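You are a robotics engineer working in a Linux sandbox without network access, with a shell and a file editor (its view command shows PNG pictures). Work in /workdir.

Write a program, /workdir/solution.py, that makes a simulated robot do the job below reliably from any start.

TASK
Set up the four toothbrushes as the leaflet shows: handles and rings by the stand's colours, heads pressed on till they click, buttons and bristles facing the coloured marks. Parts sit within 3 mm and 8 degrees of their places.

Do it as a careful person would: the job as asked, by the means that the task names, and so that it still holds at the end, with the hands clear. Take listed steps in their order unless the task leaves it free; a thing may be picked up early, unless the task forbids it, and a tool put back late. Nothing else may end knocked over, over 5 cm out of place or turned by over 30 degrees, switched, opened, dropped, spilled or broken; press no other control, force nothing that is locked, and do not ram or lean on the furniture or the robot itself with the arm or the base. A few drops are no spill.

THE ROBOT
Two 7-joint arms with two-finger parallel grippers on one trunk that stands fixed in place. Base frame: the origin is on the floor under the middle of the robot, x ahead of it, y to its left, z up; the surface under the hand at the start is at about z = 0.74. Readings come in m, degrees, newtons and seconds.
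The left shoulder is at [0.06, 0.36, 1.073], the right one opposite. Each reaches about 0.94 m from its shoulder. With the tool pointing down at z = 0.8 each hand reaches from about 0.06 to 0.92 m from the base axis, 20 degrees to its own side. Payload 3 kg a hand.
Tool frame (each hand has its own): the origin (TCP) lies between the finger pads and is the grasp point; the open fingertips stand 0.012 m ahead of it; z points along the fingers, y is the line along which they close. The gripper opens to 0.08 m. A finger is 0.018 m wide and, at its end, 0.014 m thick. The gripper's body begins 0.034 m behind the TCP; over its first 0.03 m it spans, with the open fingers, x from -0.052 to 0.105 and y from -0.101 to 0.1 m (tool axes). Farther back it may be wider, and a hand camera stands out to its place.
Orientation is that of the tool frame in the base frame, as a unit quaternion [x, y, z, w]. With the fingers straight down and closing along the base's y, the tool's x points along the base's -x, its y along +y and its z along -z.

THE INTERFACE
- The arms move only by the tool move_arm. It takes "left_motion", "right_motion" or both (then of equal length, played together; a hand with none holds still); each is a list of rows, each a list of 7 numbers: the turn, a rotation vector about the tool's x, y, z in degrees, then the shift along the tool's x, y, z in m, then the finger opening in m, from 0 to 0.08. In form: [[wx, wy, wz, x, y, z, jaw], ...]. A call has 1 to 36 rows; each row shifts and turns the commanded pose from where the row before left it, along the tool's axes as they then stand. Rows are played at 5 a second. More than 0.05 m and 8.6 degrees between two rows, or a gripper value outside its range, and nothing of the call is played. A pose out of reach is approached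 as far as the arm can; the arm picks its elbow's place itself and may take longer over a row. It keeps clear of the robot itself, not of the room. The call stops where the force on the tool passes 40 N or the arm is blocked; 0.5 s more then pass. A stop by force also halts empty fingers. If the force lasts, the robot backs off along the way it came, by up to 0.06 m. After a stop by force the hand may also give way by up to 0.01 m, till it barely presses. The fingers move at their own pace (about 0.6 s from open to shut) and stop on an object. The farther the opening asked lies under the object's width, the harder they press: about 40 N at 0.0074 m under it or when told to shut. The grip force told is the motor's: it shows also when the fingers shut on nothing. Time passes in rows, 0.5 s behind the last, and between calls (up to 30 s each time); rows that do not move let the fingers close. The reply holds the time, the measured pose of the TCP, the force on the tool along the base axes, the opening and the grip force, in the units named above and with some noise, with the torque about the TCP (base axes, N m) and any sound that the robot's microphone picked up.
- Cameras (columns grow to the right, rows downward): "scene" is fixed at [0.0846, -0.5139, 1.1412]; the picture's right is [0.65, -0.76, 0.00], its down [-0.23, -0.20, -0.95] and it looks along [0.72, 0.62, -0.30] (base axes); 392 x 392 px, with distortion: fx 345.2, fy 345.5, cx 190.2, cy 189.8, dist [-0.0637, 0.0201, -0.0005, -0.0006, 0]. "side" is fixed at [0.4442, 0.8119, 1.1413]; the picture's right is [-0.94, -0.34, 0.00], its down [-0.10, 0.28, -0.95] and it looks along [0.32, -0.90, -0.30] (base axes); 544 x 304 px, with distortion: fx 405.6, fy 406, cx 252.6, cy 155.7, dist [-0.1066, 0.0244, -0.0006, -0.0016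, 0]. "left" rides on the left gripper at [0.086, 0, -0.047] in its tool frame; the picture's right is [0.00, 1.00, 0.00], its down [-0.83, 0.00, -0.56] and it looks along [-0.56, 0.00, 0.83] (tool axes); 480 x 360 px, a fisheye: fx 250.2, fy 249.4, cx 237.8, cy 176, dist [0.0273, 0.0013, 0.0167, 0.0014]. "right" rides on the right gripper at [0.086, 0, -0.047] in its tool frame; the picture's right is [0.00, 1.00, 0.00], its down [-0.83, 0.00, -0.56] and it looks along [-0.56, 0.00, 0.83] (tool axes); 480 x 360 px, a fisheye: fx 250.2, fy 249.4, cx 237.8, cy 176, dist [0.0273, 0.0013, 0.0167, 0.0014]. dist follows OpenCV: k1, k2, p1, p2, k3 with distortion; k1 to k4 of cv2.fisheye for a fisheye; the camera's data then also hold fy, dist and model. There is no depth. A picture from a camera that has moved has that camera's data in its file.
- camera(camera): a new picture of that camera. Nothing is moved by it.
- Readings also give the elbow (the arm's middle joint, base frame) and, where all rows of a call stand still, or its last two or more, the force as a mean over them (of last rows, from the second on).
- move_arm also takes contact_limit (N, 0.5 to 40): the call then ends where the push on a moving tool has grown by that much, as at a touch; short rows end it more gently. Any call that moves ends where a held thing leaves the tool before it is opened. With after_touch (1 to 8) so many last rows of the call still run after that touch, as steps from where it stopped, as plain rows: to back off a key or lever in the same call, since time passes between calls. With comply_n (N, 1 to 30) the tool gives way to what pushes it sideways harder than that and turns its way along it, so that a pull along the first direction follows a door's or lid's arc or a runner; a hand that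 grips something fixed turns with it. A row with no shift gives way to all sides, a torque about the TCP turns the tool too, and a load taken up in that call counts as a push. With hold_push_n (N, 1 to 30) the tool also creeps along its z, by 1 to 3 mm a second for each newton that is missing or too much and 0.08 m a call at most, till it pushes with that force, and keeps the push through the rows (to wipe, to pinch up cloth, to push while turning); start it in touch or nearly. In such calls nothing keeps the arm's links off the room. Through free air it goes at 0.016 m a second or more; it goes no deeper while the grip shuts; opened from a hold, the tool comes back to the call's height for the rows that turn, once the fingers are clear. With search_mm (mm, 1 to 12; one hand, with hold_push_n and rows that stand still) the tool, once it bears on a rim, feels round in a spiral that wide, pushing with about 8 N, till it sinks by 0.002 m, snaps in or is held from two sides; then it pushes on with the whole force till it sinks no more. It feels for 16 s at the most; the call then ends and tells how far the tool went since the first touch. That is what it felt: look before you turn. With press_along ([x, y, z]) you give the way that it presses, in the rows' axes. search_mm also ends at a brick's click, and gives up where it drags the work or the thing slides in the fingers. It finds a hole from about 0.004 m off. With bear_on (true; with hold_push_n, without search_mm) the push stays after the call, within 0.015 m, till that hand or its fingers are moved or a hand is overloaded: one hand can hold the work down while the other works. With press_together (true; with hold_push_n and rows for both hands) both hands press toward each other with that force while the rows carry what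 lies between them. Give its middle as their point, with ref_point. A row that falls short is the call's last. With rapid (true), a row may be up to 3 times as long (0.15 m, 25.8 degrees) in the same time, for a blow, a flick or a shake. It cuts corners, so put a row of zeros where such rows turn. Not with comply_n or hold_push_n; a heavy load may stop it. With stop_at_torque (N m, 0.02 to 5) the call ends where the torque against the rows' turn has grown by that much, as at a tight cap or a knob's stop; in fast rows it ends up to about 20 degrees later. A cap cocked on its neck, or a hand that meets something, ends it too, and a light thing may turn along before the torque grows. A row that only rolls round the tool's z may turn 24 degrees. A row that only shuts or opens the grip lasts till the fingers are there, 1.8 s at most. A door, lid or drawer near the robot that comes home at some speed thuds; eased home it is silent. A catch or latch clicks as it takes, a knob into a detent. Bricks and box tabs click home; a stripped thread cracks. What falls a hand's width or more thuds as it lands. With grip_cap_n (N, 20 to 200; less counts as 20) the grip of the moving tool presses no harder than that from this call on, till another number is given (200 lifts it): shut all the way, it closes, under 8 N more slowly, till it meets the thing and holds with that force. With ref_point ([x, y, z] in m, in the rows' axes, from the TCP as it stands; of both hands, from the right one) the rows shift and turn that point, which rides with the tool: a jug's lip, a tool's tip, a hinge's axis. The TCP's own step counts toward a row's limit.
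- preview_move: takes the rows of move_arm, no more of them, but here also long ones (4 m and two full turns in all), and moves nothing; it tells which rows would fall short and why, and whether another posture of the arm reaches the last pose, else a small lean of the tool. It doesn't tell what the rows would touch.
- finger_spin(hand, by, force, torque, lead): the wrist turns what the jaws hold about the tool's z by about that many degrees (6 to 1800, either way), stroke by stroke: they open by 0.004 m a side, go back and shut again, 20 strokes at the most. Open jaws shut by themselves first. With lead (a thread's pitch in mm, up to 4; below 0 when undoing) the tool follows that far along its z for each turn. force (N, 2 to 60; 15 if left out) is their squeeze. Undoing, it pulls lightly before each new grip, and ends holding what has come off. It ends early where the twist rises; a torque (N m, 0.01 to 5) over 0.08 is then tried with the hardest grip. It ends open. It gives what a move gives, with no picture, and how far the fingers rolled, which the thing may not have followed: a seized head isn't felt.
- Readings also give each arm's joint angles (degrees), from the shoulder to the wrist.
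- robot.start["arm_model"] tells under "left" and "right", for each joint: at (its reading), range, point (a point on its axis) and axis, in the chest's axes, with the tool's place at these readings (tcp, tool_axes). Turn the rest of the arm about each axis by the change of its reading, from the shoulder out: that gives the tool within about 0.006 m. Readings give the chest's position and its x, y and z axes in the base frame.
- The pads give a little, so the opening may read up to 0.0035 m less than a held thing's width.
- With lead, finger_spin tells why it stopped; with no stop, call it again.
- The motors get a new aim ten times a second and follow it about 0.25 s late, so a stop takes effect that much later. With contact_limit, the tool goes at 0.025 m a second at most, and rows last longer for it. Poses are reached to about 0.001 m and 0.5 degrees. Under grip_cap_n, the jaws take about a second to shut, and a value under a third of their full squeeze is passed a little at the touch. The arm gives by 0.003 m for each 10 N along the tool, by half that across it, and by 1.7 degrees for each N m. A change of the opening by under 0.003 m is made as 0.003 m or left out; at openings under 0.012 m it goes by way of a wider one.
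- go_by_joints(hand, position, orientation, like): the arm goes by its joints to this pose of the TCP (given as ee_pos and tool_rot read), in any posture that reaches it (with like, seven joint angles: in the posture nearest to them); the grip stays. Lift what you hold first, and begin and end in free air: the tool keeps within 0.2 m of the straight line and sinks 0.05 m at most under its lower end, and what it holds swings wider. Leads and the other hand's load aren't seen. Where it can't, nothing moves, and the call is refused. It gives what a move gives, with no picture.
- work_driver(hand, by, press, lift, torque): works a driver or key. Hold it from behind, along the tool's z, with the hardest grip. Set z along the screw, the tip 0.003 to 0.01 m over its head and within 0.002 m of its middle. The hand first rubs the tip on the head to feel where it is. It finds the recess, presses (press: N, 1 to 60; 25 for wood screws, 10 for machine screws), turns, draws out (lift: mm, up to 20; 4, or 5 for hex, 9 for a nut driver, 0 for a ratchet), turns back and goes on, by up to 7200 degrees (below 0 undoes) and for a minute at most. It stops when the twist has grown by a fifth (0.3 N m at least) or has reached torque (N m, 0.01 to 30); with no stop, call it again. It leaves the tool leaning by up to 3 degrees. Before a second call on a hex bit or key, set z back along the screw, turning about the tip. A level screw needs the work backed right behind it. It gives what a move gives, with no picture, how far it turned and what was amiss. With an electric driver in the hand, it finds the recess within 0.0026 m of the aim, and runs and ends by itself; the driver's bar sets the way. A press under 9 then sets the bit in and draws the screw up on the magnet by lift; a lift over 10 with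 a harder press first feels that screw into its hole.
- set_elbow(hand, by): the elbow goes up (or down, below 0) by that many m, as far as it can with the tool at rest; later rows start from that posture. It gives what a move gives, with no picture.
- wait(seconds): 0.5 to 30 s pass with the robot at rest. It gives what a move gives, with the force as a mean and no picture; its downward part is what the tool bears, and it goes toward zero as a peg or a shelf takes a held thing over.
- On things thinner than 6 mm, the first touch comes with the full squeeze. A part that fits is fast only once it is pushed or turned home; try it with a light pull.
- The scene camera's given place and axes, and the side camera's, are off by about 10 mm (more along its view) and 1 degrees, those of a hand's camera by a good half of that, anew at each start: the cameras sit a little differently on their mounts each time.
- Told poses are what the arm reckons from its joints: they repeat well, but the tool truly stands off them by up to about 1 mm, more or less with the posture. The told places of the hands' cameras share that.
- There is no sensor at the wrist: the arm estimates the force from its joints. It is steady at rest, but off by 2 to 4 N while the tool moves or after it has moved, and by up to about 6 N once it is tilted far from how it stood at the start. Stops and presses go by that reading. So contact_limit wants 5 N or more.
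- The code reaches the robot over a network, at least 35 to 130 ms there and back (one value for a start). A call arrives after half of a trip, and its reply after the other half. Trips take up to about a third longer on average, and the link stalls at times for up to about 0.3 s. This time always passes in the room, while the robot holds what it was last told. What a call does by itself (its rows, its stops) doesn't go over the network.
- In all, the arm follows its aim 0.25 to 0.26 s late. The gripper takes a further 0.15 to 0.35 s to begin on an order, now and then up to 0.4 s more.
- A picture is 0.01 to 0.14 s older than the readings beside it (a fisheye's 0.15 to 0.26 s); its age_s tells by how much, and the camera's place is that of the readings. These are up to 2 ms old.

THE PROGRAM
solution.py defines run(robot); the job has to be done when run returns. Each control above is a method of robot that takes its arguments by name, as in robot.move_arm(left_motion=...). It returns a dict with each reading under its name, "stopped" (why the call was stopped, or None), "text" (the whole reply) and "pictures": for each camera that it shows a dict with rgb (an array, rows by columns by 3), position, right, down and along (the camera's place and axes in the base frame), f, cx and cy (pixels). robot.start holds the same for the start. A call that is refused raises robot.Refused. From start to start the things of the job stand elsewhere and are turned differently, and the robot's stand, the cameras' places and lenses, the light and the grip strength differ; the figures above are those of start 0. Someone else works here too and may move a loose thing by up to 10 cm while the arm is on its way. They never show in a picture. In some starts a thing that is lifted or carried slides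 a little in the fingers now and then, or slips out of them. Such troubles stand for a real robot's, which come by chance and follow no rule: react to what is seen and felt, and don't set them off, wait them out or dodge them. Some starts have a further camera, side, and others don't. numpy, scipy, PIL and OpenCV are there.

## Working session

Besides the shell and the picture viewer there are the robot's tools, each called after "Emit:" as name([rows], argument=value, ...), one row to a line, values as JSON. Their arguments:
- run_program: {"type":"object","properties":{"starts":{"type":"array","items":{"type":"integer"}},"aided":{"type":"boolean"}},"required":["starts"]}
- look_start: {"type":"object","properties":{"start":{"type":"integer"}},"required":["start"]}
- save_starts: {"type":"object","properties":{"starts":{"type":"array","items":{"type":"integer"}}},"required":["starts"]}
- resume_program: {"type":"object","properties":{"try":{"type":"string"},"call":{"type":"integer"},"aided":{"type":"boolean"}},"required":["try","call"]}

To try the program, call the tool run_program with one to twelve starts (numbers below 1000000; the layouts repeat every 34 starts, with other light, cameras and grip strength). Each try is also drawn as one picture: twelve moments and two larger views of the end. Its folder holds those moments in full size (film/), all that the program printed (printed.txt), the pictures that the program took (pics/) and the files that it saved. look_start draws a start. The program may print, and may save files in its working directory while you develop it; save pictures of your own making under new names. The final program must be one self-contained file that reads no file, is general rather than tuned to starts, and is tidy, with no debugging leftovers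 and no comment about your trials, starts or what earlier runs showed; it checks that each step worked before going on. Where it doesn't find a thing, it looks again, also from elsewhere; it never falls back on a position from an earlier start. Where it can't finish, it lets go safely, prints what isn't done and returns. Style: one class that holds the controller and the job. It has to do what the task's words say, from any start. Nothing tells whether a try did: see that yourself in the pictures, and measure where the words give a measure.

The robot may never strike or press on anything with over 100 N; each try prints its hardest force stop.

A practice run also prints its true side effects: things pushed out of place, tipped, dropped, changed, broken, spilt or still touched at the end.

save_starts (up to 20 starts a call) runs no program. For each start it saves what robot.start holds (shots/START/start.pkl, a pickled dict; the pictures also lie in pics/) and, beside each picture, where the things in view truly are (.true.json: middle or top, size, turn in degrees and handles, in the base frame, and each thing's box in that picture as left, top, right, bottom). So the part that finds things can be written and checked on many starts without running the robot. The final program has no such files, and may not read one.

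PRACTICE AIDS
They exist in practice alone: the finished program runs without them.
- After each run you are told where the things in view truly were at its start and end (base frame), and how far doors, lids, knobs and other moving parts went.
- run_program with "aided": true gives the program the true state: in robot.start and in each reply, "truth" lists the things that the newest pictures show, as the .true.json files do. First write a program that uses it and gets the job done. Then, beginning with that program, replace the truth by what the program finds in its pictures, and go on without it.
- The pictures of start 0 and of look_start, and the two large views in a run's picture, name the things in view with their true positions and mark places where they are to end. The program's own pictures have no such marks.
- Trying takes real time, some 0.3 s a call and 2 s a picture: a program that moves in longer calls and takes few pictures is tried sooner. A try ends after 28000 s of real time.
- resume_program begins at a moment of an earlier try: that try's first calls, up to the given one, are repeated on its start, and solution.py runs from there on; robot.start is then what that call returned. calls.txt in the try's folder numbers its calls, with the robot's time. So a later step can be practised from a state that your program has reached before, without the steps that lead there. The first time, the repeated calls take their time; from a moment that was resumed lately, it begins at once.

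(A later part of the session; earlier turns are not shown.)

```bash
cd /workdir; sed -n 1,560p solution.py
```

```text
"""Sets up four toothbrushes in their stand: first the handles, then the rings, then the heads."""
from contextlib import suppress
from functools import lru_cache, partial
from itertools import chain, compress, permutations, product
from types import SimpleNamespace as Record

import cv2
import numpy as np
from scipy.optimize import least_squares
from scipy.spatial.transform import Rotation

HANDS = ("left", "right")
COLOURS = ("blue", "green", "pink", "orange")
UP = np.array([0.0, 0.0, 1.0])
TABLE = 0.74

# The stand has its origin in the middle of its top; its x points from the wells to the marks.
STAND_SIZE = np.array([0.076, 0.244, 0.030])
STAND_PLACES = (np.arange(4) - 1.5) * 0.058
WELL_X, WELL_DEPTH = -0.008, 0.022
MARK_X, MARK_SIZE = 0.022, (0.0148, 0.0298)
BOARD_SIZE = np.array([0.11, 0.2, 0.014])
PEGS = np.array(list(product((-.028, .028), (-.075, -.025, .025, .075), [.010])))
LEAFLET_SIZE, LEAFLET_LEAN = np.array([0.297, 0.42, 0.002]), 28

# A part has its origin in the middle of its foot, z along it and x toward its button or bristles.
#   profile, rims, painted, white: (height, radius) pairs of its outline, its round edges and its skin
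#   paint_heights: where its colour is     sight: the distance up to which it can be measured
#   grasps: (tool's tilt, TCP's height, extra cost) while it stands     holds: heights to take it by otherwise
#   width: between the pads                opening: of the fingers when they come and go
#   seat: height of its foot on a handle   depth: how far it is lifted to come off its place
#   mouth, inside: the heights over the end of its way at which it enters and at which it is surely in
KINDS = {
    "handle": Record(
        profile=[(0, .0137), (.06, .0142), (.1284, .0127), (.139, .0112), (.1485, .0085), (.1486, .0051),
                 (.155, .0051), (.1563, .004), (.1564, .002), (.175, .002)],
        rims=[(0, .0137), (.1284, .0127), (.1485, .0085), (.1486, .0051), (.1563, .004), (.175, .002)], bore=0,
        painted=[(.006, .0137), (.035, .014), (.06, .0142), (.085, .0137), (.122, .013)],
        white=[(.134, .012), (.144, .01)], paint_heights=[.025, .064, .103], sight=.55,
        grasps=[(20, .145, 2), (30, .141, 1), (40, .140, .7), (40, .133, 0), (50, .132, .2)],
        holds=[.015, .035, .055, .075, .122, .134],
        length=.175, width=.025, opening=.044, seat=0, depth=.022, mouth=.022, inside=.008),
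    "ring": Record(
        profile=[(0, .0083), (.008, .0084)],
        rims=[(0, .0082), (0, .0056), (.008, .0084), (.008, .0056)], bore=.0056,
        painted=[(0, .007), (.004, .0084), (.008, .007), (.002, .0056), (.006, .0056)],
        white=[], paint_heights=[.006], sight=.3,
        grasps=[(20, .010, .3), (30, .011, 0), (40, .011, 0), (25, .0156, 2), (38, .016, 2)],
        holds=[.004],
        length=.008, width=.017, opening=.032, seat=.148, depth=.027, mouth=.006, inside=.002),
    "head": Record(
        profile=[(0, .007), (.012, .007), (.025, .0062), (.04, .0042), (.05, .0033), (.062, .0033)],
        rims=[(0, .007)], bore=0,
        painted=[], white=[(.003, .007), (.015, .007), (.03, .005), (.045, .003), (.058, .003)],
        paint_heights=[.066], sight=.3,
        grasps=[(20, .051, .2), (30, .051, 0), (40, .051, .1)],
        holds=[.008, .02, .035, .049],
        length=.0726, width=.008, opening=.034, seat=.156, depth=.019, mouth=.019, inside=.0158),
}
BUTTON_HEIGHT, BUTTON_X, BUTTON_RADIUS = 0.1015, 0.0139, 0.0055
DISC_HEIGHT = 0.066
DISC = Record(profile=[(-.0033, .005), (-.0013, .0066), (.003, .0066), (.0031, .0058), (.0103, .0058)],
              rims=[(-.0033, .005), (.003, .0066), (.0103, .0058)], bore=0,
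              painted=[(.0068, .0058), (.0103, .0045)], white=[])

# The gripper as boxes in the tool's axes (x, |y| and z ranges); a finger's y counts from its pad.
FINGER_BOXES = np.array([[(-.009, .009), (0, .014), (-.012, .012)],
                         [(-.011, .011), (0, .026), (-.034, -.012)]])
BODY_BOXES = np.array([[(-.022, .022), (-.104, .104), (-.045, -.034)],
                       [(-.032, .032), (-.104, .104), (-.100, -.040)],
                       [(-.052, -.03), (-.017, .017), (-.080, -.043)],
                       [(.066, .098), (-.022, .022), (-.075, -.044)],
                       [(.066, .108), (-.022, .022), (-.085, -.057)],
                       [(.030, .088), (-.012, .012), (-.095, -.060)],
                       [(-.045, .045), (-.090, .090), (-.135, -.100)]])
FINGER_CORNERS, BODY_CORNERS = (np.array([corner for box in boxes for corner in product(*box)])
                                for boxes in (FINGER_BOXES, BODY_BOXES))
CAMERA_PLACE = np.array([0.086, 0.0, -0.047])
CAMERA_AXES = np.array([[0, 1, 0], [-0.82708, 0, -0.56208], [-0.56208, 0, 0.82708]])

# The spots of the table at which things are searched for.
CELL = 0.003
GRID = np.stack(np.meshgrid(np.arange(.44, 1.14, CELL), np.arange(-.7, .8, CELL), [0], indexing="ij"), -1)[:, :, 0]

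# Stances of the left hand for pictures; those of the right hand mirror them. An azimuth near 180 makes the
# camera look ahead. Overviews are (x, y, z, azimuth, tilt), the others (distance, azimuth, tilt).
OVERVIEWS = [[(.55, .42, 1.1, 180, 0), (.55, .1, 1.1, 180, 0), (.72, .33, 1.08, 0, 35)],
             [(.62, .58, 1.1, 140, 0), (.68, .25, 1.08, 180, -10), (.64, -.02, 1.1, 210, 0),
              (.84, .4, 1.1, 10, 10), (.82, .1, 1.1, 0, 10)]]
STAND_VIEWS = [[(.45, -20, 42), (.32, -35, 40), (.32, 10, 42), (.31, -15, 22)],
               [(.4, 5, 30), (.33, -30, 25), (.33, 25, 35)]]
CLOSE_VIEWS = [(.22, -5, 44), (.22, 5, 14), (.22, -45, 36), (.22, 45, 36), (.22, 170, 0),
               (.27, -20, 35), (.27, 10, 10), (.27, 130, 0), (.27, 230, 0)]
ROUND_VIEWS = [(.26, 130, 0), (.26, 230, 0), (.26, 0, 0)]
SLANT_VIEWS = [(.21, 130, 0), (.21, 230, 0), (.21, 0, 5)]
FRONT_VIEWS = [(.24, 150, -12), (.24, 205, -12), (.26, 180, 0), (.26, 140, 0)]

TRIAL_OFFSETS = 0.001 * np.array([[0, 0, 0], [0, 0, 0], [1, 0, 0], [-1, 0, 0], [0, 1, 0], [0, -1, 0]])
AZIMUTH_STEP = 5
AZIMUTHS = np.arange(-90, 91, AZIMUTH_STEP)
TURNS = 360 // AZIMUTH_STEP
ODD_TILTS = (-45, -30, -15, 0, 20, 35, 45, 50, 58)
REGRASP_COST = 2.0
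NO_FIT = Record(support=0, score=0)
MOST_SETBACKS, MOST_TROUBLES, MOST_MOVES = 14, 28, 90


class Trouble(Exception):
    """A step did not go as planned."""


class NoWay(Trouble):
    """An arm cannot get to a pose."""


class Unseen(Trouble):
    """A held part does not show where it should."""


def unit(v):
    return v / (np.linalg.norm(v, axis=-1, keepdims=True) + 1e-12)


def wrap(degrees):
    return (degrees + 180) % 360 - 180


def heading(v):
    return np.degrees(np.arctan2(v[..., 1], v[..., 0]))


def yawed(degrees):
    return Rotation.from_euler("z", degrees, degrees=True).as_matrix()


def tool_axes(azimuth, tilt):
    """Fingers down and leaning toward the azimuth, with the camera on top."""
    angles = np.stack(np.broadcast_arrays(azimuth, 180 - np.asarray(tilt)), -1)
    return Rotation.from_euler("ZY", angles, degrees=True).as_matrix() * [-1, -1, 1]


def tip_drop(R):
    """How far the fingertips reach below the TCP."""
    return 0.012 * np.abs(R[..., 2, 2]) + 0.009 * np.abs(R[..., 2, 0])


def is_upright(part):
    return part.axes[2, 2] > 0.9


def label(part):
    return f"head for the {part.colour} handle" if part.kind == "head" else f"{part.colour} {part.kind}"


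def paint_of(part):
    return "bristles" if part.kind == "head" else part.colour


def part_balls(kind, foot, axes):
    """Balls (x, y, z, radius) that together fill a part."""
    heights, radii = np.transpose(KINDS[kind].profile)
    h = np.linspace(radii[0] / 2, heights[-1] - min(radii[-1], .004), 1 + int(heights[-1] / .009))
    balls = np.c_[foot + h[:, None] * axes[:, 2], np.interp(h, heights, radii)]
    if kind == "head":
        balls = np.r_[balls, [[*(foot + axes @ [x, 0, DISC_HEIGHT]), .0068] for x in (.001, .004)]]
    return balls


def slab_balls(slab, radius):
    """Balls that lie just under the top of a box, given by the middle of its top, its axes and its size."""
    x, y = np.meshgrid(*[np.linspace(-1, 1, 1 + int(0.8 * s / radius)) * (s / 2 - 0.6 * radius) for s in slab.size[:2]])
    local = np.c_[x.ravel(), y.ravel(), np.full(x.size, -radius - 0.002)]
    return np.c_[slab.top + local @ slab.axes.T, np.full(x.size, radius)]


# ---------------------------------------------------------------------- pictures and models

# Each paint as (hue, half its range, least saturation, most saturation).
PAINTS = {"blue": (228, 15, .45, 2), "green": (120, 42, .4, 2), "pink": (340, 18, .36, 2),
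          "orange": (17, 11, .42, 2), "bristles": (202, 11, .3, 2), "wood": (34, 9, .33, .72)}


def make_view(picture, tcp, opening, mount):
    """A hand camera's picture with its pose, its paints and the directions of its edges."""
    image = cv2.GaussianBlur(picture["rgb"].astype(np.float32), (0, 0), 0.6)
    tint = np.log(image[::3, ::3].reshape(-1, 3) + 3)
    tint -= tint.mean(1, keepdims=True)
    image /= np.exp(np.median(tint[np.abs(tint).max(1) < 0.2], 0))
    hue, saturation, value = cv2.split(cv2.cvtColor(image, cv2.COLOR_RGB2HSV))
    saturation *= value / (value + 3)
    paints = {name: np.clip((half - np.abs(wrap(hue - middle))) / 4 + 0.5, 0, 1)
              * np.clip(np.minimum(saturation - least, most - saturation) / 0.1 + 0.5, 0, 1)
              for name, (middle, half, least, most) in PAINTS.items()}
    grey = image.min(2) + 3
    paints["light"] = np.minimum(grey / np.percentile(grey, 97), 1)
    paints["white"] = np.clip((grey / cv2.GaussianBlur(grey, (0, 0), 10) - 1.05) / 0.4, 0, 1) * (saturation < 0.3)
    dx, dy = (cv2.Sobel(image, cv2.CV_32F, *order, scale=1 / 8) for order in ((1, 0), (0, 1)))
    xx, yy, xy = (dx * dx).sum(2), (dy * dy).sum(2), (dx * dy).sum(2)
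    faint = 3 + 0.06 * value
    grain = np.dstack([xx - yy, 2 * xy]) / (xx + yy + faint ** 2)[..., None]
    axes = np.array([picture["right"], picture["down"], picture["along"]])
    return Record(image=image, paints=paints, grain=grain, faint=faint, pale=1 - saturation, opening=opening,
                  p=np.array(tcp), R=Rotation.from_matrix(axes.T @ CAMERA_AXES).as_matrix(), mount=mount,
                  focal=np.array([picture["f"], picture["fy"]]), centre=np.array([picture["cx"], picture["cy"]]),
                  bend=np.r_[picture["dist"][::-1], 1])


def eye(view):
    return view.p + view.R @ (CAMERA_PLACE + view.mount[:3])


def project(view, points):
    axes = Rotation.from_rotvec(view.mount[3:]).as_matrix() @ CAMERA_AXES @ view.R.T
    local = (points - eye(view)) @ axes.T
    off = np.hypot(local[..., 0], local[..., 1]) + 1e-12
    angle = np.minimum(np.arctan2(off, local[..., 2]), 1.3)
    return view.centre + view.focal * local[..., :2] * (angle * np.polyval(view.bend, angle ** 2) / off)[..., None]


def sample(image, pixels, smooth=cv2.INTER_LINEAR):
    flat = pixels.reshape(-1, pixels.shape[-2], 2).astype(np.float32)
    return cv2.remap(image, flat, None, smooth).reshape(pixels.shape[:-1] + image.shape[2:])


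def showing_well(views, point, distance):
    """The views that show a point from no more than this distance."""
    return [view for view in views if np.linalg.norm(eye(view) - point) < distance
            and np.all(np.abs(project(view, point) - view.centre) < view.centre + 10)]


def open_sight(view, balls, subject):
    """The part of a picture in which neither the gripper nor any of the balls hides the subject's balls."""
    def draw(chosen, margin, value):
        radii = view.focal[0] * 1.1 * chosen[:, 3] / np.linalg.norm(chosen[:, :3] - eye(view), axis=1)
        for pixel, radius in zip(project(view, chosen[:, :3]).round().astype(int).tolist(), radii):
            cv2.circle(mask, pixel, int(radius + margin), value, -1)

    mask = np.ones(view.faint.shape, np.uint8)
    half = view.opening / 2
    for side in (-1, 1):
        for x, outline in ((.0095, [(half, .013), (half + .015, .013), (half + .016, -.008), (half, -.008)]),
                           (.011, [(half + .006, -.006), (half + .016, 0), (half + .036, -.03), (half + .016, -.03)]),
                           (.03, [(.02, -.033), (.05, -.033), (.05, -.04), (.02, -.04)]),
                           (.03, [(.05, -.033), (.1, -.033), (.1, -.04), (.05, -.04)])):
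            corners = np.array([(front, side * y, z) for front in (-x, x) for y, z in outline])
            pixels = project(view, view.p + corners @ view.R.T).round().astype(np.int32)
            cv2.fillConvexPoly(mask, cv2.convexHull(pixels), 0)
    local = (subject[:, :3] - view.p) @ view.R
    draw(subject[(local[:, 0] > 0.002) & (local[:, 2] < -0.004)], 6, 1)
    depth = np.linalg.norm(subject[:, :3] - eye(view), axis=1).max() if len(subject) else np.inf
    draw(balls[np.linalg.norm(balls[:, :3] - eye(view), axis=1) < depth], 1.5, 0)
    mask = np.pad(mask[4:-4, 4:-4], 4)
    return cv2.erode(mask, np.ones((3, 3), np.uint8)).astype(np.float32)


def circle(radius, height, count=32):
    """Points round the z axis, each with the step to the next."""
    angle = np.arange(count) * 2 * np.pi / count
    x, y = radius * np.cos(angle), radius * np.sin(angle)
    return np.c_[x, y, np.full(count, height), np.c_[-y, x, np.zeros(count)] * 2 * np.pi / count]


def segment(a, b, count):
    step = (np.array(b) - a) / count
    return np.c_[a + (np.arange(count)[:, None] + 0.5) * step, np.tile(step, (count, 1))]


def flanks(profile, viewpoint):
    """The two lines along which a body of revolution is seen edge on."""
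    heights, radii = np.transpose(profile)
    step = max(heights[-1] - heights[0], 0.03) / 70
    h = np.arange(heights[0] + step / 2, heights[-1], step)
    r = np.interp(h, heights, radii)
    slope = (np.interp(h + step / 2, heights, radii) - np.interp(h - step / 2, heights, radii)) / step
    cosine = (r + slope * (viewpoint[2] - h)) / (np.hypot(*viewpoint[:2]) + 1e-9)
    h, r, slope, cosine = (v[np.abs(cosine) < 1] for v in (h, r, slope, cosine))
    lines = []
    for side in (-1, 1):
        angle = np.arctan2(viewpoint[1], viewpoint[0]) + side * np.arccos(cosine)
        x, y = np.cos(angle), np.sin(angle)
        lines.append(np.c_[r * x, r * y, h, step * np.c_[slope * x, slope * y, np.ones_like(h)]])
    return np.concatenate(lines)


def solids(kind, lift=0.0):
    """The bodies of revolution that make up a part, each with its origin and its axes."""
    bodies = [(KINDS[kind], lift * UP, np.eye(3))]
    return bodies + [(DISC, (lift + DISC_HEIGHT) * UP, np.roll(np.eye(3), -1, 1))] * (kind == "head")


def showing(lines, kind, company, viewpoint):
    """Those points of a part that are hidden neither by itself nor by the rest of its toothbrush."""
    rays = lines[:, None, :3] + unit(viewpoint - lines[:, :3])[:, None] * np.geomspace(.0008, .18, 50)[:, None]
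    hidden = np.zeros(len(lines), bool)
    for other in (kind, *company):
        for body, origin, axes in solids(other, KINDS[other].seat - KINDS[kind].seat):
            local = (rays - origin) @ axes
            radius = np.interp(local[..., 2], *np.transpose(body.profile), left=0, right=0)
            off = np.hypot(local[..., 0], local[..., 1])
            hidden |= ((off < radius - 0.0002) & (off > 1.03 * body.bore)).any(1)
    return lines[~hidden]


def part_edges(kind, company, viewpoint):
    """The edges of a part that show from a viewpoint, all in the part's own axes."""
    edges = []
    for body, origin, axes in solids(kind):
        lines = [flanks(body.profile, (viewpoint - origin) @ axes)] + [circle(r, h) for h, r in body.rims]
        edges.append((np.concatenate(lines).reshape(-1, 2, 3) @ axes.T).reshape(-1, 6) + [*origin, 0, 0, 0])
    if kind == "handle" and viewpoint[0] > 0.3 * np.hypot(*viewpoint[:2]) + BUTTON_X:
        edges.append(circle(BUTTON_RADIUS, BUTTON_X, 20)[:, [2, 0, 1, 5, 3, 4]] + [0, 0, BUTTON_HEIGHT, 0, 0, 0])
    return showing(np.concatenate(edges), kind, company, viewpoint)


def part_skin(kind, company, viewpoint):
    """Points on the coloured skin of a part that show from a viewpoint."""
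    points = [origin + circle(r, h, 16)[:, :3] @ axes.T for body, origin, axes in solids(kind) for h, r in body.painted]
    return showing(np.concatenate(points), kind, company, viewpoint)


def part_core(kind, skin):
    """Points a little under a part's painted or white skin."""
    return np.array([origin + axes @ point for body, origin, axes in solids(kind) for h, r in getattr(body, skin)
                     for point in circle(0.7 * r, h, 4)[:, :3]]).reshape(-1, 3)


def slab_edges(size, viewpoint, corner):
    """The sides of a box's top that stand out against the table."""
    edges = []
    for axis, side in ((0, -1), (0, 1), (1, -1), (1, 1)):
        a = np.zeros(3)
        a[axis], a[1 - axis] = side * size[axis] / 2, corner - size[1 - axis] / 2
        if side * viewpoint[axis] > size[axis] / 2:
            a[2] = -size[2]
        edges.append(segment(a, a * np.where(np.arange(3) == 1 - axis, -1, 1), int(size[1 - axis] / 0.006)))
    return np.concatenate(edges)


def stand_edges(viewpoint):
    edges = slab_edges(STAND_SIZE, viewpoint, 0.016)
    edges = [edges[edges[:, 2] == 0]]
    x, y = np.array(MARK_SIZE) / 2
    for place in STAND_PLACES:
        middle = np.array([MARK_X, place, 0])
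        for side in (-1, 1):
            edges.append(segment(middle + [side * x, 0.002 - y, 0], middle + [side * x, y - 0.002, 0], 9))
            edges.append(segment(middle + [0.002 - x, side * y, 0], middle + [x - 0.002, side * y, 0], 5))
    return np.concatenate(edges)


def leaflet_edges(_):
    """The leaflet's foot and sides, with the origin in the middle of its foot."""
    end = np.array([0, LEAFLET_SIZE[1] / 2, 0])
    slope = LEAFLET_SIZE[0] * np.array([np.sin(np.radians(LEAFLET_LEAN)), 0, np.cos(np.radians(LEAFLET_LEAN))])
    return np.concatenate([segment(-end, end, 40), segment(end, end + slope, 25), segment(-end, slope - end, 25)])


def pad_edges(opening, _):
    """The borders of the two black finger pads, in the tool's axes."""
    lines = [((.0093, .0025, .0092), (.0093, .0083, .0092)), ((.0093, .0095, .007), (.0093, .0095, -.0035)),
             ((.006, .0089, -.0054), (-.008, .0089, -.0054)), ((-.0097, .0025, -.0054), (-.0097, .0083, -.0054))]
    return np.concatenate([segment(*(np.array(line) + [0, opening / 2, 0]) * [1, side, 1], 7)
                           for line in lines for side in (-1, 1)])


def in_tool_axes(view):
    return Record(**{**vars(view), "p": np.zeros(3), "R": np.eye(3)})


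def fit_mount(mount, sightings, top, axes):
    """Finds how a camera sits on its mount, from the finger pads and from where the stand appears in each view."""
    marks = np.array([[x, y, 0] for x in (-.03, .03) for y in (-.1, 0, .1)])
    pixels = [project(view, seen.origin + marks @ seen.axes.T) for view, seen in sightings]
    own = [in_tool_axes(view) for view, _ in sightings]
    tips, tip_pixels = np.array([[0, -.05, 0], [0, .05, 0]]), None

    def misfit(x):
        mount[:] = x[:6]
        errors = [x[:6] / 0.008, x[8:9] / 0.001, x[10:] / np.tile([.0004] * 3 + [.001] * 3, len(pixels))]
        for (view, _), seen, play in zip(sightings, pixels, x[10:].reshape(-1, 6)):
            points = marks @ (yawed(np.degrees(x[9])) @ axes).T + top + x[6:9]
            errors.append((project(view, points + play[:3] + np.cross(play[3:], points - view.p)) - seen).ravel() / 0.15)
        if tip_pixels is not None:
            errors.append((project(own[0], tips) - tip_pixels).ravel() / 0.25)
        return np.concatenate(errors)

    x = least_squares(misfit, np.r_[mount, np.zeros(4 + 6 * len(pixels))], x_scale=0.001).x
    pads = fit_model([(view, np.ones_like(view.faint)) for view in own], partial(pad_edges, own[0].opening),
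                     np.zeros(3), np.eye(3), freedoms((.0015, .0015, .0015), (.5, 0, .5)), floor=-1)
    if pads and pads.support > 0.5:
        tip_pixels = project(own[0], pads.origin + tips @ pads.axes.T)
        x = least_squares(misfit, x, x_scale=0.001).x
    mount[:] = x[:6]
    return top + x[6:9], yawed(np.degrees(x[9])) @ axes, (misfit(x) ** 2).sum()


def seen_edges(view, mask, model, origin, axes, floor):
    """A model's visible edge points with their pixels, normals in the picture and weights."""
    edges = model((eye(view) - origin) @ axes)
    points, steps = origin + edges[:, :3] @ axes.T, edges[:, 3:] @ axes.T
    pixels = project(view, points)
    along = project(view, points + steps / 2) - project(view, points - steps / 2)
    weights = np.minimum(np.linalg.norm(along, axis=1) / 2.5, 1)
    keep = (sample(mask, pixels) > 0.99) & (points[:, 2] > floor)
    return points[keep], pixels[keep], unit(along[keep, ::-1] * [1, -1]), weights[keep]


def edge_offsets(view, pixels, normals, reach):
    """How far along each normal the nearest edge lies, and how distinct it is."""
    steps = np.arange(-reach - 1, reach + 1.1, 0.5)
    values = sample(view.image, pixels[:, None] + steps[:, None] * normals[:, None], cv2.INTER_CUBIC)
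    rise = np.linalg.norm(values[:, 2:] - values[:, :-2], axis=2)
    before, middle, after, steps = rise[:, :-2], rise[:, 1:-1], rise[:, 2:], steps[2:-2]
    peaks = middle * ((middle >= before) & (middle > after))
    best = np.arange(len(pixels)), np.argmax(peaks * np.exp(-(steps / reach) ** 2), 1)
    shift = (before - after)[best] / np.minimum((before - 2 * middle + after)[best], -1e-6)
    clear = peaks[best] ** 2 / (peaks[best] ** 2 + sample(view.faint, pixels) ** 2)
    return steps[best[1]] + np.clip(shift / 4, -0.25, 0.25), clear


def fit_model(sights, model, origin, axes, freedom, pivot=None, floor=0.0):
    """Moves a model until its edges lie on those in the pictures; gives None if too little of it shows.

    sights are pairs of a view and its mask. Each row of freedom is a likely motion (a shift, then a
    rotation vector about the pivot).
    """
    pivot = origin if pivot is None else pivot
    freedom, random = np.array(freedom, float), np.random.default_rng(0)
    amount, pose = np.zeros(len(freedom)), (origin, axes)
    for stage, reach in enumerate((None, None, 2.5, 2, 1.5, 1.5)):
        seen = []
        for view, mask in sights:
            points, pixels, normals, weights = seen_edges(view, mask, model, *pose, floor)
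            if len(points):
                motions = freedom[:, None, :3] + np.cross(freedom[:, None, 3:], points - pivot)
                seen.append((view, pixels, normals, weights, (project(view, points + motions / 50) - pixels) * 50))
        total = sum(s[3].sum() for s in seen)
        if total < 10:
            return None
        if reach is None:
            trials = random.normal(size=(1200, len(freedom))) * random.uniform(0, 1.6 / 4 ** stage, (1200, 1))
            scores = -0.008 * ((amount + trials) ** 2).sum(1)
            for view, pixels, normals, weights, flow in seen:
                grain = sample(cv2.GaussianBlur(view.grain, (0, 0), 1 - stage / 2), pixels + np.tensordot(trials, flow, 1))
                x, y = normals.T
                scores += (grain[..., 0] * (x * x - y * y) + grain[..., 1] * 2 * x * y) @ weights / total
            amount = amount + trials[scores.argmax()]
        else:
            slopes = np.concatenate([(flow * normals).sum(2).T for _, _, normals, _, flow in seen])
            offsets, clear = np.concatenate([edge_offsets(*s[:3], reach) for s in seen], 1)
            weights, change = np.concatenate([s[3] for s in seen]) * clear, np.zeros(len(freedom))
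            for _ in range(4):
                trust = weights / (1 + ((offsets - slopes @ change) / 0.6) ** 2)
                change = np.linalg.solve(slopes.T * trust @ slopes + np.eye(len(freedom)),
                                         slopes.T @ (trust * offsets) - amount)
            amount = amount + change
        shift, turn = np.split(amount @ freedom, 2)
        turn = Rotation.from_rotvec(turn).as_matrix()
        pose = pivot + shift + turn @ (origin - pivot), turn @ axes
    return Record(origin=pose[0], axes=pose[1], support=weights @ (np.abs(offsets) < 1) / total, extent=total)


def freedoms(shift=(0, 0, 0), turn=(0, 0, 0), axes=np.eye(3)):
    """Likely shifts (m) along and turns (degrees) about three axes, as fit_model takes them."""
    rows = np.r_[shift, np.radians(turn)][:, None] * np.kron(np.eye(2), axes.T)
    return rows[rows.any(1)]


def covers(slab, spots):
    """Whether spots lie over a box."""
    if slab is None:
        return np.zeros(spots.shape[:-1], bool)
    return (np.abs((spots - slab.top) @ slab.axes)[..., :2] < slab.size[:2] / 2).all(-1)


def share(sights, paint, points):
    """How much of a paint the views show at each point; near views count for more."""
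    total, seen = np.zeros((2, *points.shape[:-1]), np.float32)
    for view, mask in sights:
        pixels, weight = project(view, points), (0.2 / ((points - eye(view)) ** 2).sum(-1)) ** 1.5
        total += weight * sample(view.paints[paint] * mask, pixels)
        seen += weight * sample(mask, pixels)
    return total / (seen + 0.3)


def layer(sights, paint, heights):
    """How much of a paint the views show over each spot of the table's grid, at these heights."""
    return np.mean([share(sights, paint, GRID + np.multiply.outer(height, UP)) for height in heights], 0)


def peaks(shares, size, count):
    """The grid cells in the middle of the strongest patches of about this size."""
    shares = cv2.GaussianBlur(shares, (0, 0), size / CELL) - 0.5 * cv2.GaussianBlur(shares, (0, 0), 2.5 * size / CELL)
    cells = np.argwhere((shares == cv2.dilate(shares, np.ones((7, 7)))) & (shares > 0.03))
    return [tuple(cell) for cell in cells[np.argsort(-shares[tuple(cells.T)])[:count]]]


def fit_stand(sights, top, axes, doubt):
    """Fits the stand's outline and marks, starting from a pose that is off by about `doubt`."""
    return fit_model(sights, stand_edges, top, axes, freedoms((doubt, doubt, doubt / 2), (0, 0, 250 * doubt)))


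def find_stand(sights):
    """Finds the stand by its row of four marks, in the view that shows it best."""
    height, stands = TABLE + STAND_SIZE[2], []
    for sight in sights:
        marks = [(colour, GRID[cell] + height * UP) for colour in COLOURS
                 for cell in peaks(layer([sight], colour, [height]), 0.008, 6)]
        for (_, first), (_, last) in permutations(marks, 2):
            if abs(np.linalg.norm(last - first) - np.ptp(STAND_PLACES)) > 0.02:
                continue
            colours = [next((colour for colour, spot in marks if np.linalg.norm(spot - place) < 0.008), None)
                       for place in np.linspace(first, last, 4)]
            if set(colours) == set(COLOURS):
                axes = yawed(heading(last - first) - 90)
                fit = fit_model([sight], stand_edges, (first + last) / 2 - MARK_X * axes[:, 0], axes,
                                freedoms((.004, .004, .01), (1, 1, 1)))
                if fit and fit.support > 0.65:
                    stands.append(Record(top=np.r_[fit.origin[:2], height], axes=yawed(heading(fit.axes[:, 0])),
                                         size=STAND_SIZE, colours=colours, support=fit.support))
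    return max(stands, key=lambda stand: stand.support, default=None)


def find_board(sights):
    """Finds the wooden board that holds the rings and the heads."""
    height = TABLE + BOARD_SIZE[2]
    wood = cv2.morphologyEx((layer(sights, "wood", [height]) > 0.4).astype(np.uint8), cv2.MORPH_CLOSE, np.ones((5, 5)))
    for outline in sorted(cv2.findContours(wood, cv2.RETR_EXTERNAL, cv2.CHAIN_APPROX_SIMPLE)[0],
                          key=cv2.contourArea, reverse=True)[:3]:
        middle, size, angle = cv2.minAreaRect(GRID[outline[:, 0, 1], outline[:, 0, 0], :2].astype(np.float32) * 1000)
        if np.abs(np.sort(size) / 1000 - BOARD_SIZE[:2]).max() < 0.025:
            top, axes = np.r_[np.array(middle) / 1000, height], yawed(angle + 90 * (size[0] > size[1]))
            fit = fit_model(sights, partial(slab_edges, BOARD_SIZE, corner=0.005), top, axes,
                            freedoms((.004, .004, 0), (0, 0, 2)))
            if fit and fit.support > 0.4:
                top, axes = fit.origin, fit.axes
            return Record(top=top, axes=axes, size=BOARD_SIZE)
    return None


def find_leaflet(sights):
    """Finds the leaning leaflet by its light foot on the dark table."""
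    light, guesses = layer(sights, "light", [TABLE]), []
    patch = np.moveaxis(np.mgrid[-85:86, -85:86], 0, -1) * CELL
    for turn in range(-40, 41, 2):
        behind, aside = np.moveaxis(patch @ yawed(turn)[:2, :2], -1, 0)
        beyond = np.abs(aside) - LEAFLET_SIZE[1] / 2
        inside = (np.abs(behind - 0.01) < 0.01) & (beyond < 0)
        around = (np.abs(behind) < 0.02) & (beyond < 0.03) & ~inside
        match = cv2.filter2D(light, -1, inside / inside.sum() - around / around.sum())
        guesses.append((match.max(), turn, GRID.reshape(-1, 3)[match.argmax()] + TABLE * UP))
    for _, turn, foot in sorted(guesses, reverse=True)[:4]:
        fit = fit_model(sights, leaflet_edges, foot, yawed(turn), freedoms((.004, .008, 0), (0, 0, 1.5)))
        if fit and fit.support > 0.5:
            axes = fit.axes @ Rotation.from_euler("y", LEAFLET_LEAN - 90, degrees=True).as_matrix()
            return Record(top=fit.origin + axes[:, 0] * LEAFLET_SIZE[0] / 2, axes=axes, size=LEAFLET_SIZE)
    return None


def settle(part, sights, spot, ground, props):
```

```bash
cd /workdir; sed -n 560,940p solution.py
```

```text
def settle(part, sights, spot, ground, props):
    """Poses near a spot in which a fallen part covers its paints, the best first.

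    Both of its halves have to rest, on the ground or on the balls in props.
    """
    is_head, random = part.kind == "head", np.random.default_rng(0)
    middle = KINDS[part.kind].length / 2 * UP
    balls = part_balls(part.kind, -middle, np.eye(3))
    half, props = (len(balls) + 1) // 2, props[np.linalg.norm(props[:, :3] - spot, axis=1) < 2 * middle[2] + 0.02]
    cores = [(paint, core - middle, 1) for paint, core in ((paint_of(part), part_core(part.kind, "painted")),
                                                           ("white", part_core(part.kind, "white"))) if len(core)]
    anchors = [core[:, 2].mean() for _, core, _ in cores[:1 + is_head]]
    cores += [("white", np.array([-1.15 * middle, 1.15 * middle]), -0.5)] * is_head
    means = np.array([[*(spot - yawed(turn)[:, 0] * anchor * np.sin(np.radians(lean)))[:2], turn, lean, 0]
                      for turn, lean, anchor in product(range(0, 360, 30), (90, 65), anchors)])
    spreads, rows = np.tile([.008, .008, 15, 10, 120 * is_head], (len(means), 1)), np.arange(len(means))[:, None]
    for _ in range(7):
        trials = means[:, None] + spreads[:, None] * random.normal(size=(len(means), 70, 5))
        axes = Rotation.from_euler("ZYZ", trials[..., 2:].reshape(-1, 3), degrees=True).as_matrix()
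        middles = trials[..., :3].reshape(-1, 1, 3) * [1, 1, 0]
        offsets = balls[:, :3] @ axes.transpose(0, 2, 1)
        air = offsets[..., 2] - balls[:, 3] - ground(middles + offsets)
        middles[:, 0, 2] = -air.min(1)
        air += middles[..., 2]
        for prop in props:
            air = np.minimum(air, np.abs(np.linalg.norm(middles + offsets - prop[:3], axis=2) - prop[3] - balls[:, 3]))
        scores = sum(weight * share(sights, paint, middles + core @ axes.transpose(0, 2, 1)).mean(1)
                     for paint, core, weight in cores) - 40 * (air[:, :half].min(1) + air[:, -half:].min(1))
        best = np.argsort(-scores.reshape(len(means), -1))[:, :10]
        means, spreads = trials[rows, best].mean(1), 0.7 * trials[rows, best].std(1) + 0.3 * spreads
    poses = []
    for i in sorted(best[:, 0] + rows[:, 0] * trials.shape[1], key=lambda i: -scores[i]):
        if all(axes[i][:, 2] @ other[:, 2] < 0.99 for _, other in poses):
            poses.append((middles[i, 0] - axes[i] @ middle, axes[i]))
    return poses


def find_button(sights, foot):
    """The heading of an upright handle's button, a pale spot in its skin, and how clearly it shows."""
    headings = np.arange(0, 360, 3)
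    outward = np.c_[np.cos(np.radians(headings)), np.sin(np.radians(headings)), np.zeros(len(headings))]
    middles = foot + BUTTON_HEIGHT * UP + BUTTON_X * outward
    spread = circle(BUTTON_RADIUS, 0, 8)
    spread = spread[:, :1] * np.cross(UP, outward)[:, None] + spread[:, 1:2] * UP
    total, seen = np.zeros((2, len(headings)))
    for view, mask in sights:
        ray = eye(view) - middles
        weight = np.clip((unit(ray) * outward).sum(1) - 0.15, 0, 1) * (0.3 / np.linalg.norm(ray, axis=1)) ** 2
        weight *= sample(mask, project(view, middles))
        spot = sample(view.pale, project(view, middles[:, None] + 0.7 * spread)).mean(1)
        skin = sample(view.pale, project(view, middles[:, None] + np.array([[-.013], [.013]]) * UP)).max(1)
        total, seen = total + weight * (spot - skin), seen + weight
    contrast = total / (seen + 0.15)
    return headings[contrast.argmax()], contrast.max()


class ToothbrushJob:
    def __init__(self, robot):
        self.robot = robot
        self.now = robot.start
        self.arms = {hand: self.arm_model(hand) for hand in HANDS}
        self.jaw = {hand: 0.08 for hand in HANDS}
        self.mount = {hand: np.zeros(6) for hand in HANDS}
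        self.parked = set()
        self.calibrated = set()
        self.inspected = set()
        self.held = None
        self.stand = None
        self.board = None
        self.leaflet = None
        self.parts = [Record(kind=kind, colour=colour, foot=None, axes=np.eye(3), near=None, clicked=False, setbacks=0)
                      for kind in KINDS for colour in COLOURS]
        self.concern = None
        self.stranded = None
        self.reaches = {}
        self.random = np.random.default_rng(0)

    # ------------------------------------------------------------------ kinematics

    def arm_model(self, hand):
        start = self.robot.start
        model = start["arm_model"][hand]
        chest, axes = np.array(start["chest position"]), np.array(start["chest axes"])
        joint_axes = unit(np.array(model["axis"]) @ axes)
        return Record(at=np.radians(model["at"]), limits=np.radians(model["range"]), axes=joint_axes,
                      points=np.array(model["point"]) @ axes + chest,
                      skews=np.cross(np.eye(3), joint_axes[:, None]),
                      tcp=np.array(model["tcp"]) @ axes + chest,
                      tool=Rotation.from_matrix((np.array(model["tool_axes"]) @ axes).T).as_matrix(),
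                      side=1 if hand == "left" else -1)

    def forward(self, hand, q):
        """The tool's pose and the joints' points and axes for each row of joint angles."""
        arm = self.arms[hand]
        turn, shift = np.tile(np.eye(3), (len(q), 1, 1)), np.zeros((len(q), 3))
        points, axes = np.zeros((2, len(q), 7, 3))
        for i, skew in enumerate(arm.skews):
            points[:, i], axes[:, i] = turn @ arm.points[i] + shift, turn @ arm.axes[i]
            angle = (q[:, i] - arm.at[i])[:, None, None]
            turn = turn @ (np.eye(3) + np.sin(angle) * skew + (1 - np.cos(angle)) * (skew @ skew))
            shift = points[:, i] - turn @ arm.points[i]
        return Record(p=turn @ arm.tcp + shift, R=turn @ arm.tool, points=points, axes=axes)

    def inverse(self, hand, p, R, near=None):
        """Joint angles for each pose, with the elbow up or near a given posture, and which ones reach."""
        arm = self.arms[hand]
        p = np.atleast_2d(p)
        R = np.broadcast_to(R, (len(p), 3, 3))
        low, high = arm.limits[:, 0] + 0.1, arm.limits[:, 1] - 0.1
        low[3] = np.radians(29)
        if near is None:
            bearing = heading(p - arm.points[0])
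            rest = np.tile([0.0, 30, 0, 90, 0, 30, 0], (len(p), 1))
            rest[:, 0] = -arm.side * bearing
            rest[:, 6] = (arm.side * (heading(R[:, :, 1]) - 90 - bearing) + 290) % 360 - 290
            rest = np.radians(rest)
        else:
            rest = np.tile(near, (len(p), 1))
        q = np.clip(rest, low, high)
        pull = np.array([.1, .1, .5, .1, 1, .1, .1])
        for stiffness in np.geomspace(3e-3, 2e-6, 24):
            at = self.forward(hand, q)
            twist = Rotation.from_matrix(R @ at.R.transpose(0, 2, 1)).as_rotvec()
            error = np.c_[p - at.p, 0.3 * twist]
            jacobian = np.concatenate([np.cross(at.axes, at.p[:, None] - at.points), 0.3 * at.axes], 2)
            slope = (jacobian @ error[..., None])[..., 0] + stiffness * pull * (rest - q)
            stuck = ((q <= low) & (slope < 0)) | ((q >= high) & (slope > 0))
            damping = (2 * stiffness * pull + 1e-4 + 1e3 * stuck)[:, None] * np.eye(7)
            step = np.linalg.solve(jacobian @ jacobian.transpose(0, 2, 1) + damping, slope[..., None])[..., 0]
            q = np.clip(q + step / np.maximum(1, np.abs(step).max(1, keepdims=True) / 0.35), low, high)
        return q, np.linalg.norm(error, axis=1) < 4e-4

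    def pose(self, hand):
        return np.array(self.now[hand + "_ee_pos"]), Rotation.from_quat(self.now[hand + "_tool_rot"]).as_matrix()

    def joints(self, hand):
        return np.radians(self.now[hand + "_joint angles"])

    # ------------------------------------------------------------------ clearance

    def pegs(self):
        """The points on the board's pegs at which a ring can rest."""
        return self.board.top + PEGS @ self.board.axes.T if self.board else np.zeros((0, 3))

    def ground(self, spots):
        return TABLE + STAND_SIZE[2] * covers(self.stand, spots) + BOARD_SIZE[2] * covers(self.board, spots)

    def obstacles(self, leave_out=(), only_parts=False):
        """Balls that fill all that is known to stand on the table."""
        balls = [part_balls(part.kind, part.foot, part.axes) for part in self.parts
                 if part.foot is not None and not any(part is other for other in leave_out)]
        if not only_parts:
            balls += [slab_balls(slab, radius) for slab, radius in
                      ((self.stand, .012), (self.board, .012), (self.leaflet, .022)) if slab]
            balls += [[[*peg + rise * UP, 0.0055]] for peg in self.pegs() for rise in (-0.004, 0.004)]
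        return np.concatenate(balls + [np.zeros((0, 4))])

    @staticmethod
    def gaps(at, opening, balls, load=None):
        """For each posture, the smallest gap between the balls and the arm with its load."""
        if not len(balls):
            return np.ones(len(at.p))
        local = (balls[:, :3] - at.p[:, None]) @ at.R
        gap = np.ones(local.shape[:2])
        for ball in [] if load is None else load:
            gap = np.minimum(gap, np.linalg.norm(local - ball[:3], axis=2) - ball[3])
        for boxes, spread in ((BODY_BOXES, 0), (FINGER_BOXES, np.reshape(opening, (-1, 1)) / 2)):
            local[..., 1] = np.abs(local[..., 1]) - spread
            for box in boxes:
                gap = np.minimum(gap, np.linalg.norm(local - np.clip(local, box[:, 0], box[:, 1]), axis=2))
        wrist, across, along = at.points[:, 5], at.axes[:, 5], at.R[:, :, 2]
        for a, b, radius in ((at.p - .17 * along, at.p - .25 * along, .05), (at.points[:, 3], wrist, .065),
                             (wrist - .07 * across, wrist + .07 * across, .06)):
            link, offset = (b - a)[:, None], balls[:, :3] - a[:, None]
            way = np.clip((offset * link).sum(2) / (link * link).sum(2), 0, 1)
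            gap = np.minimum(gap, np.linalg.norm(offset - way[..., None] * link, axis=2) - radius)
        return (gap - balls[:, 3]).min(1)

    def headroom(self, at, opening, load=None):
        """For each posture, how high the arm and its load stay over the ground."""
        finger = FINGER_CORNERS + np.reshape(opening, (-1, 1, 1)) * [0, 0.5, 0]
        corners = at.p[:, None] + np.concatenate([local @ at.R.transpose(0, 2, 1)
                                                  for local in (finger, finger * [1, -1, 1], BODY_CORNERS)], 1)
        room = (corners[..., 2] - self.ground(corners)).min(1)
        if load is not None:
            room = np.minimum(room, at.p[:, 2] + (at.R[:, 2] @ load[:, :3].T - load[:, 3]).min(1) - TABLE)
        return np.minimum(room, at.points[:, 5, 2] - .06 - .07 * np.abs(at.axes[:, 5, 2]) - TABLE)

    def clearance(self, hand, q):
        """For each posture, the room around the arm and what it holds."""
        held = self.held if self.held and self.held.hand == hand else None
        load = part_balls(held.part.kind, held.foot, held.axes) if held else None
        at, opening = self.forward(hand, q), self.now[hand + "_width"]
        balls = self.obstacles([held.part] if held else [])
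        return np.minimum(self.gaps(at, opening, balls, load), self.headroom(at, opening, load))

    # ------------------------------------------------------------------ motion

    def play(self, hand, rows, **options):
        for i in range(0, len(rows), 36):
            self.now = self.robot.move_arm(**{hand + "_motion": rows[i:i + 36]}, **options)
            if self.held and self.held.part.kind == "head" and "snap" in self.now["text"]:
                self.held.part.clicked = True
            if self.now["stopped"]:
                break
        return self.now["stopped"]

    def slide(self, hand, p, R=None, step=0.025, **options):
        """Moves the tool along a straight line; returns why it stopped early, if it did."""
        start, axes = self.pose(hand)
        twist = np.zeros(3) if R is None else Rotation.from_matrix(axes.T @ R).as_rotvec()
        count = int(max(1, np.ceil(np.linalg.norm(p - start) / step), np.ceil(np.linalg.norm(twist) / 0.1)))
        rows = []
        for _ in range(count):
            rows.append([*np.degrees(twist / count).tolist(), *((p - start) @ axes / count).tolist(), self.jaw[hand]])
            axes = axes @ Rotation.from_rotvec(twist / count).as_matrix()
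        return self.play(hand, rows, **options)

    def glide(self, hand, p, R=None, step=0.025):
        """Slides through free air."""
        self.slide(hand, p, R, step)
        self.check_arrival()

    def check_arrival(self):
        if self.held:
            self.check_hold()
        if self.now["stopped"]:
            raise Trouble("the arm was stopped on its way")

    def set_jaw(self, hand, opening):
        self.jaw[hand] = opening
        self.play(hand, [[0, 0, 0, 0, 0, 0, opening]])

    def stations(self, hand, p, R, near):
        """Poses above and behind a pose that the tool reaches from it along a free straight line."""
        inward = unit((self.arms[hand].points[0] - p) * [1, 1, 0])
        offsets = np.array([rise * UP + back * inward for rise in (0, .03, .06, .1, .14, .19, .25, .32)
                            for back in (0, .04, .1)])
        q, reached = self.inverse(hand, p + offsets, R, near)
        needed = min(0.012, self.clearance(hand, q[:1])[0] - 0.001)
        return [Record(p=p + offset, R=R, q=end, cost=np.linalg.norm(offset))
                for offset, end, ok in zip(offsets, q, reached)
                if ok and self.clearance(hand, np.linspace(q[0], end, 7)).min() >= needed]

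    def travel(self, hand, p, R):
        """Takes the tool to a pose by a way that passes clear of everything on the table."""
        self.park("right" if hand == "left" else "left")
        self.swing(hand, p, R)
        self.parked.discard(hand)

    def free_way(self, hand, starts, ends):
        """The nearest pair of stations between which the joints can turn with nothing in the way."""
        for a, b in sorted(product(starts, ends), key=lambda way: way[0].cost + way[1].cost):
            if self.clearance(hand, np.linspace(a.q, b.q, 24)).min() > 0.022:
                return a, b
        return None

    def swing(self, hand, p, R):
        goal, reached = self.inverse(hand, p, R)
        if not reached[0] or self.clearance(hand, goal)[0] < 0.008:
            raise NoWay("a pose is out of reach")
        ends, side = self.stations(hand, p, R, goal[0]), self.arms[hand].side
        for _ in range(6):
            starts = self.stations(hand, *self.pose(hand), self.joints(hand))
            way = self.free_way(hand, starts, ends)
            direct = way is not None
            if not direct:
                detours = [self.stations(hand, np.array([0.56, side * y, 1.14]), tool_axes(side * azimuth, 25), None)[:1]
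                           for y, azimuth in product((0.1, 0.35), (-20, 20))]
                way = self.free_way(hand, starts, [via[0] for via in detours if self.free_way(hand, via, ends)])
            if way is None:
                break
            start, end = way
            if start.cost > 0:
                self.glide(hand, start.p)
                continue
            try:
                self.now = self.robot.go_by_joints(hand=hand, position=end.p.tolist(), like=np.degrees(end.q).tolist(),
                                                   orientation=Rotation.from_matrix(end.R).as_quat().tolist())
            except self.robot.Refused:
                ends = [other for other in ends if other.cost > end.cost + 0.03]
                continue
            self.check_arrival()
            if direct:
                if end.cost > 0:
                    self.glide(hand, p, R)
                return
        raise NoWay("there is no free way")

    def park(self, hand):
        if hand not in self.parked:
            side = self.arms[hand].side
            self.swing(hand, np.array([0.52, 0.5 * side, 1.12]), tool_axes(15 * side, 20))
            self.parked.add(hand)

    # ------------------------------------------------------------------ planning

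    def postures(self, hand, p, R):
        """The arm at each of these poses, and the strain on it, which is infinite where it cannot come down there."""
        q, reached = self.inverse(hand, p, R)
        above, reached_above = self.inverse(hand, p + 0.06 * UP, R)
        bend, wrist = np.degrees(np.minimum(q, above)[:, [3, 5]].T)
        bearing = heading(p - self.arms[hand].points[0])
        strain = ((np.maximum(0, 50 - bend) / 16) ** 2 + (np.maximum(0, 5 - wrist) / 20) ** 2
                  + (bearing / 50) ** 2 + q[:, 2] ** 2 / 2 + q[:, 4] ** 2)
        smooth = np.abs(above - q).max(1) < 0.6
        return self.forward(hand, q), np.where(reached & reached_above & smooth, strain, np.inf)

    def reach(self, kind, foot):
        """Postures and their costs for each hand, grasp and azimuth at an upright part's place."""
        key = (kind, *np.round(foot / 0.003))
        if key not in self.reaches:
            shape, tables = KINDS[kind], []
            tilt, height, extra = np.repeat(shape.grasps, len(AZIMUTHS), 0).T
            azimuth = np.tile(AZIMUTHS, len(shape.grasps))
            for hand in HANDS:
                at, strain = self.postures(hand, foot + height[:, None] * UP, tool_axes(azimuth, tilt))
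                cost = strain + ((azimuth - heading(foot - self.arms[hand].points[0])) / 60) ** 2 + extra
                tables.append(Record(at=at, cost=np.where(self.headroom(at, shape.opening) > 0.0005, cost, np.inf)))
            self.reaches[key] = tables
        return self.reaches[key]

    def grasp_gaps(self, kind, foot, balls):
        balls = balls[np.linalg.norm(balls[:, :2] - foot[:2], axis=1) < 0.4]
        return np.concatenate([self.gaps(table.at, KINDS[kind].opening, balls) for table in self.reach(kind, foot)])

    def grasp_costs(self, part, foot, gaps):
        """Costs by hand and grasp (rows) and by azimuth (columns)."""
        cost = np.concatenate([table.cost for table in self.reach(part.kind, foot)])
        return (cost + self.crowding(part, gaps)).reshape(-1, len(AZIMUTHS))

    def crowding(self, part, gaps):
        """The cost of narrow gaps. After setbacks it is shuffled, so that another grasp gets its turn."""
        shuffle = self.random.uniform(0, 0.4 * max(0, part.setbacks - 2), len(gaps))
        return np.where(gaps > 0.0015, 3 * np.maximum(0, 1 - gaps / 0.012) ** 2 + shuffle, np.inf)

    def spare_places(self, part):
        """Free spots in front of and beside the stand where a part can be set down, the handiest first."""
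        balls = self.obstacles([part])
        spots = [(self.stand.top + self.stand.axes @ [x, y, 0]) * [1, 1, 0] + TABLE * UP
                 for x in (0.04, 0.1, 0.15) for y in np.arange(-0.42, 0.43, 0.06)]
        spots = [spot for spot in spots if np.linalg.norm(balls[:, :2] - spot[:2], axis=1).min() > 0.055]
        if self.stranded and self.stranded.foot is not None:
            spots = [spot for spot in spots if np.linalg.norm(spot - self.stranded.foot) > 0.18]
        return sorted(spots, key=lambda spot: abs(spot[1]) + abs(spot[0] - 0.7))[:10]

    @staticmethod
    def route(costs, turn, round_part, turns_in_seat):
        """The cheapest chain of regrasps from the first place to the last that turns a part by `turn` steps.

        Gives its cost and its first link: the next place, the hand-and-grasp row and both azimuth columns.
        """
        last, columns = len(costs) - 1, np.arange(len(AZIMUTHS))
        change = (columns - columns[:, None]) % TURNS
        pairs = {(a, b): costs[a][:, :, None] + costs[b][:, None] + REGRASP_COST + 0.01 * abs(columns - columns[:, None])
                 for a in range(last + turns_in_seat) for b in range(last + 1)
                 if a == b or b == last or (a == 0 and a < last)}
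        rest = (np.arange(TURNS)[:, None] - np.arange(TURNS)) % TURNS
        links = {}
        for key, pair in pairs.items():
            links[key] = np.full(TURNS, np.inf)
            np.minimum.at(links[key], change.ravel(), pair.min(0).ravel())
        to_go = np.full((last + 1, TURNS), np.inf)
        to_go[last, slice(None) if round_part else 0] = 0
        for _ in range(3):
            for (a, b), link in links.items():
                to_go[a] = np.minimum(to_go[a], (link + to_go[b][rest]).min(1))
        totals = {b: pair + to_go[b][(turn - change) % TURNS] for (a, b), pair in pairs.items() if a == 0}
        best = min(totals, key=lambda b: totals[b].min())
        return totals[best].min(), best, *np.unravel_index(totals[best].argmin(), totals[best].shape)

    def plan(self, parts):
        """The first move of the cheapest order in which these upright parts can be brought to their seats."""
        if not parts:
            return None
        kind, facing = parts[0].kind, heading(self.stand.axes[:, 0])
        seats = [self.seat(part) for part in parts]
        now = [part_balls(kind, part.foot, part.axes) for part in parts]
        later = [part_balls(kind, seat, self.stand.axes) for seat in seats]
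        places, gaps = [], []
        for part, seat in zip(parts, seats):
```

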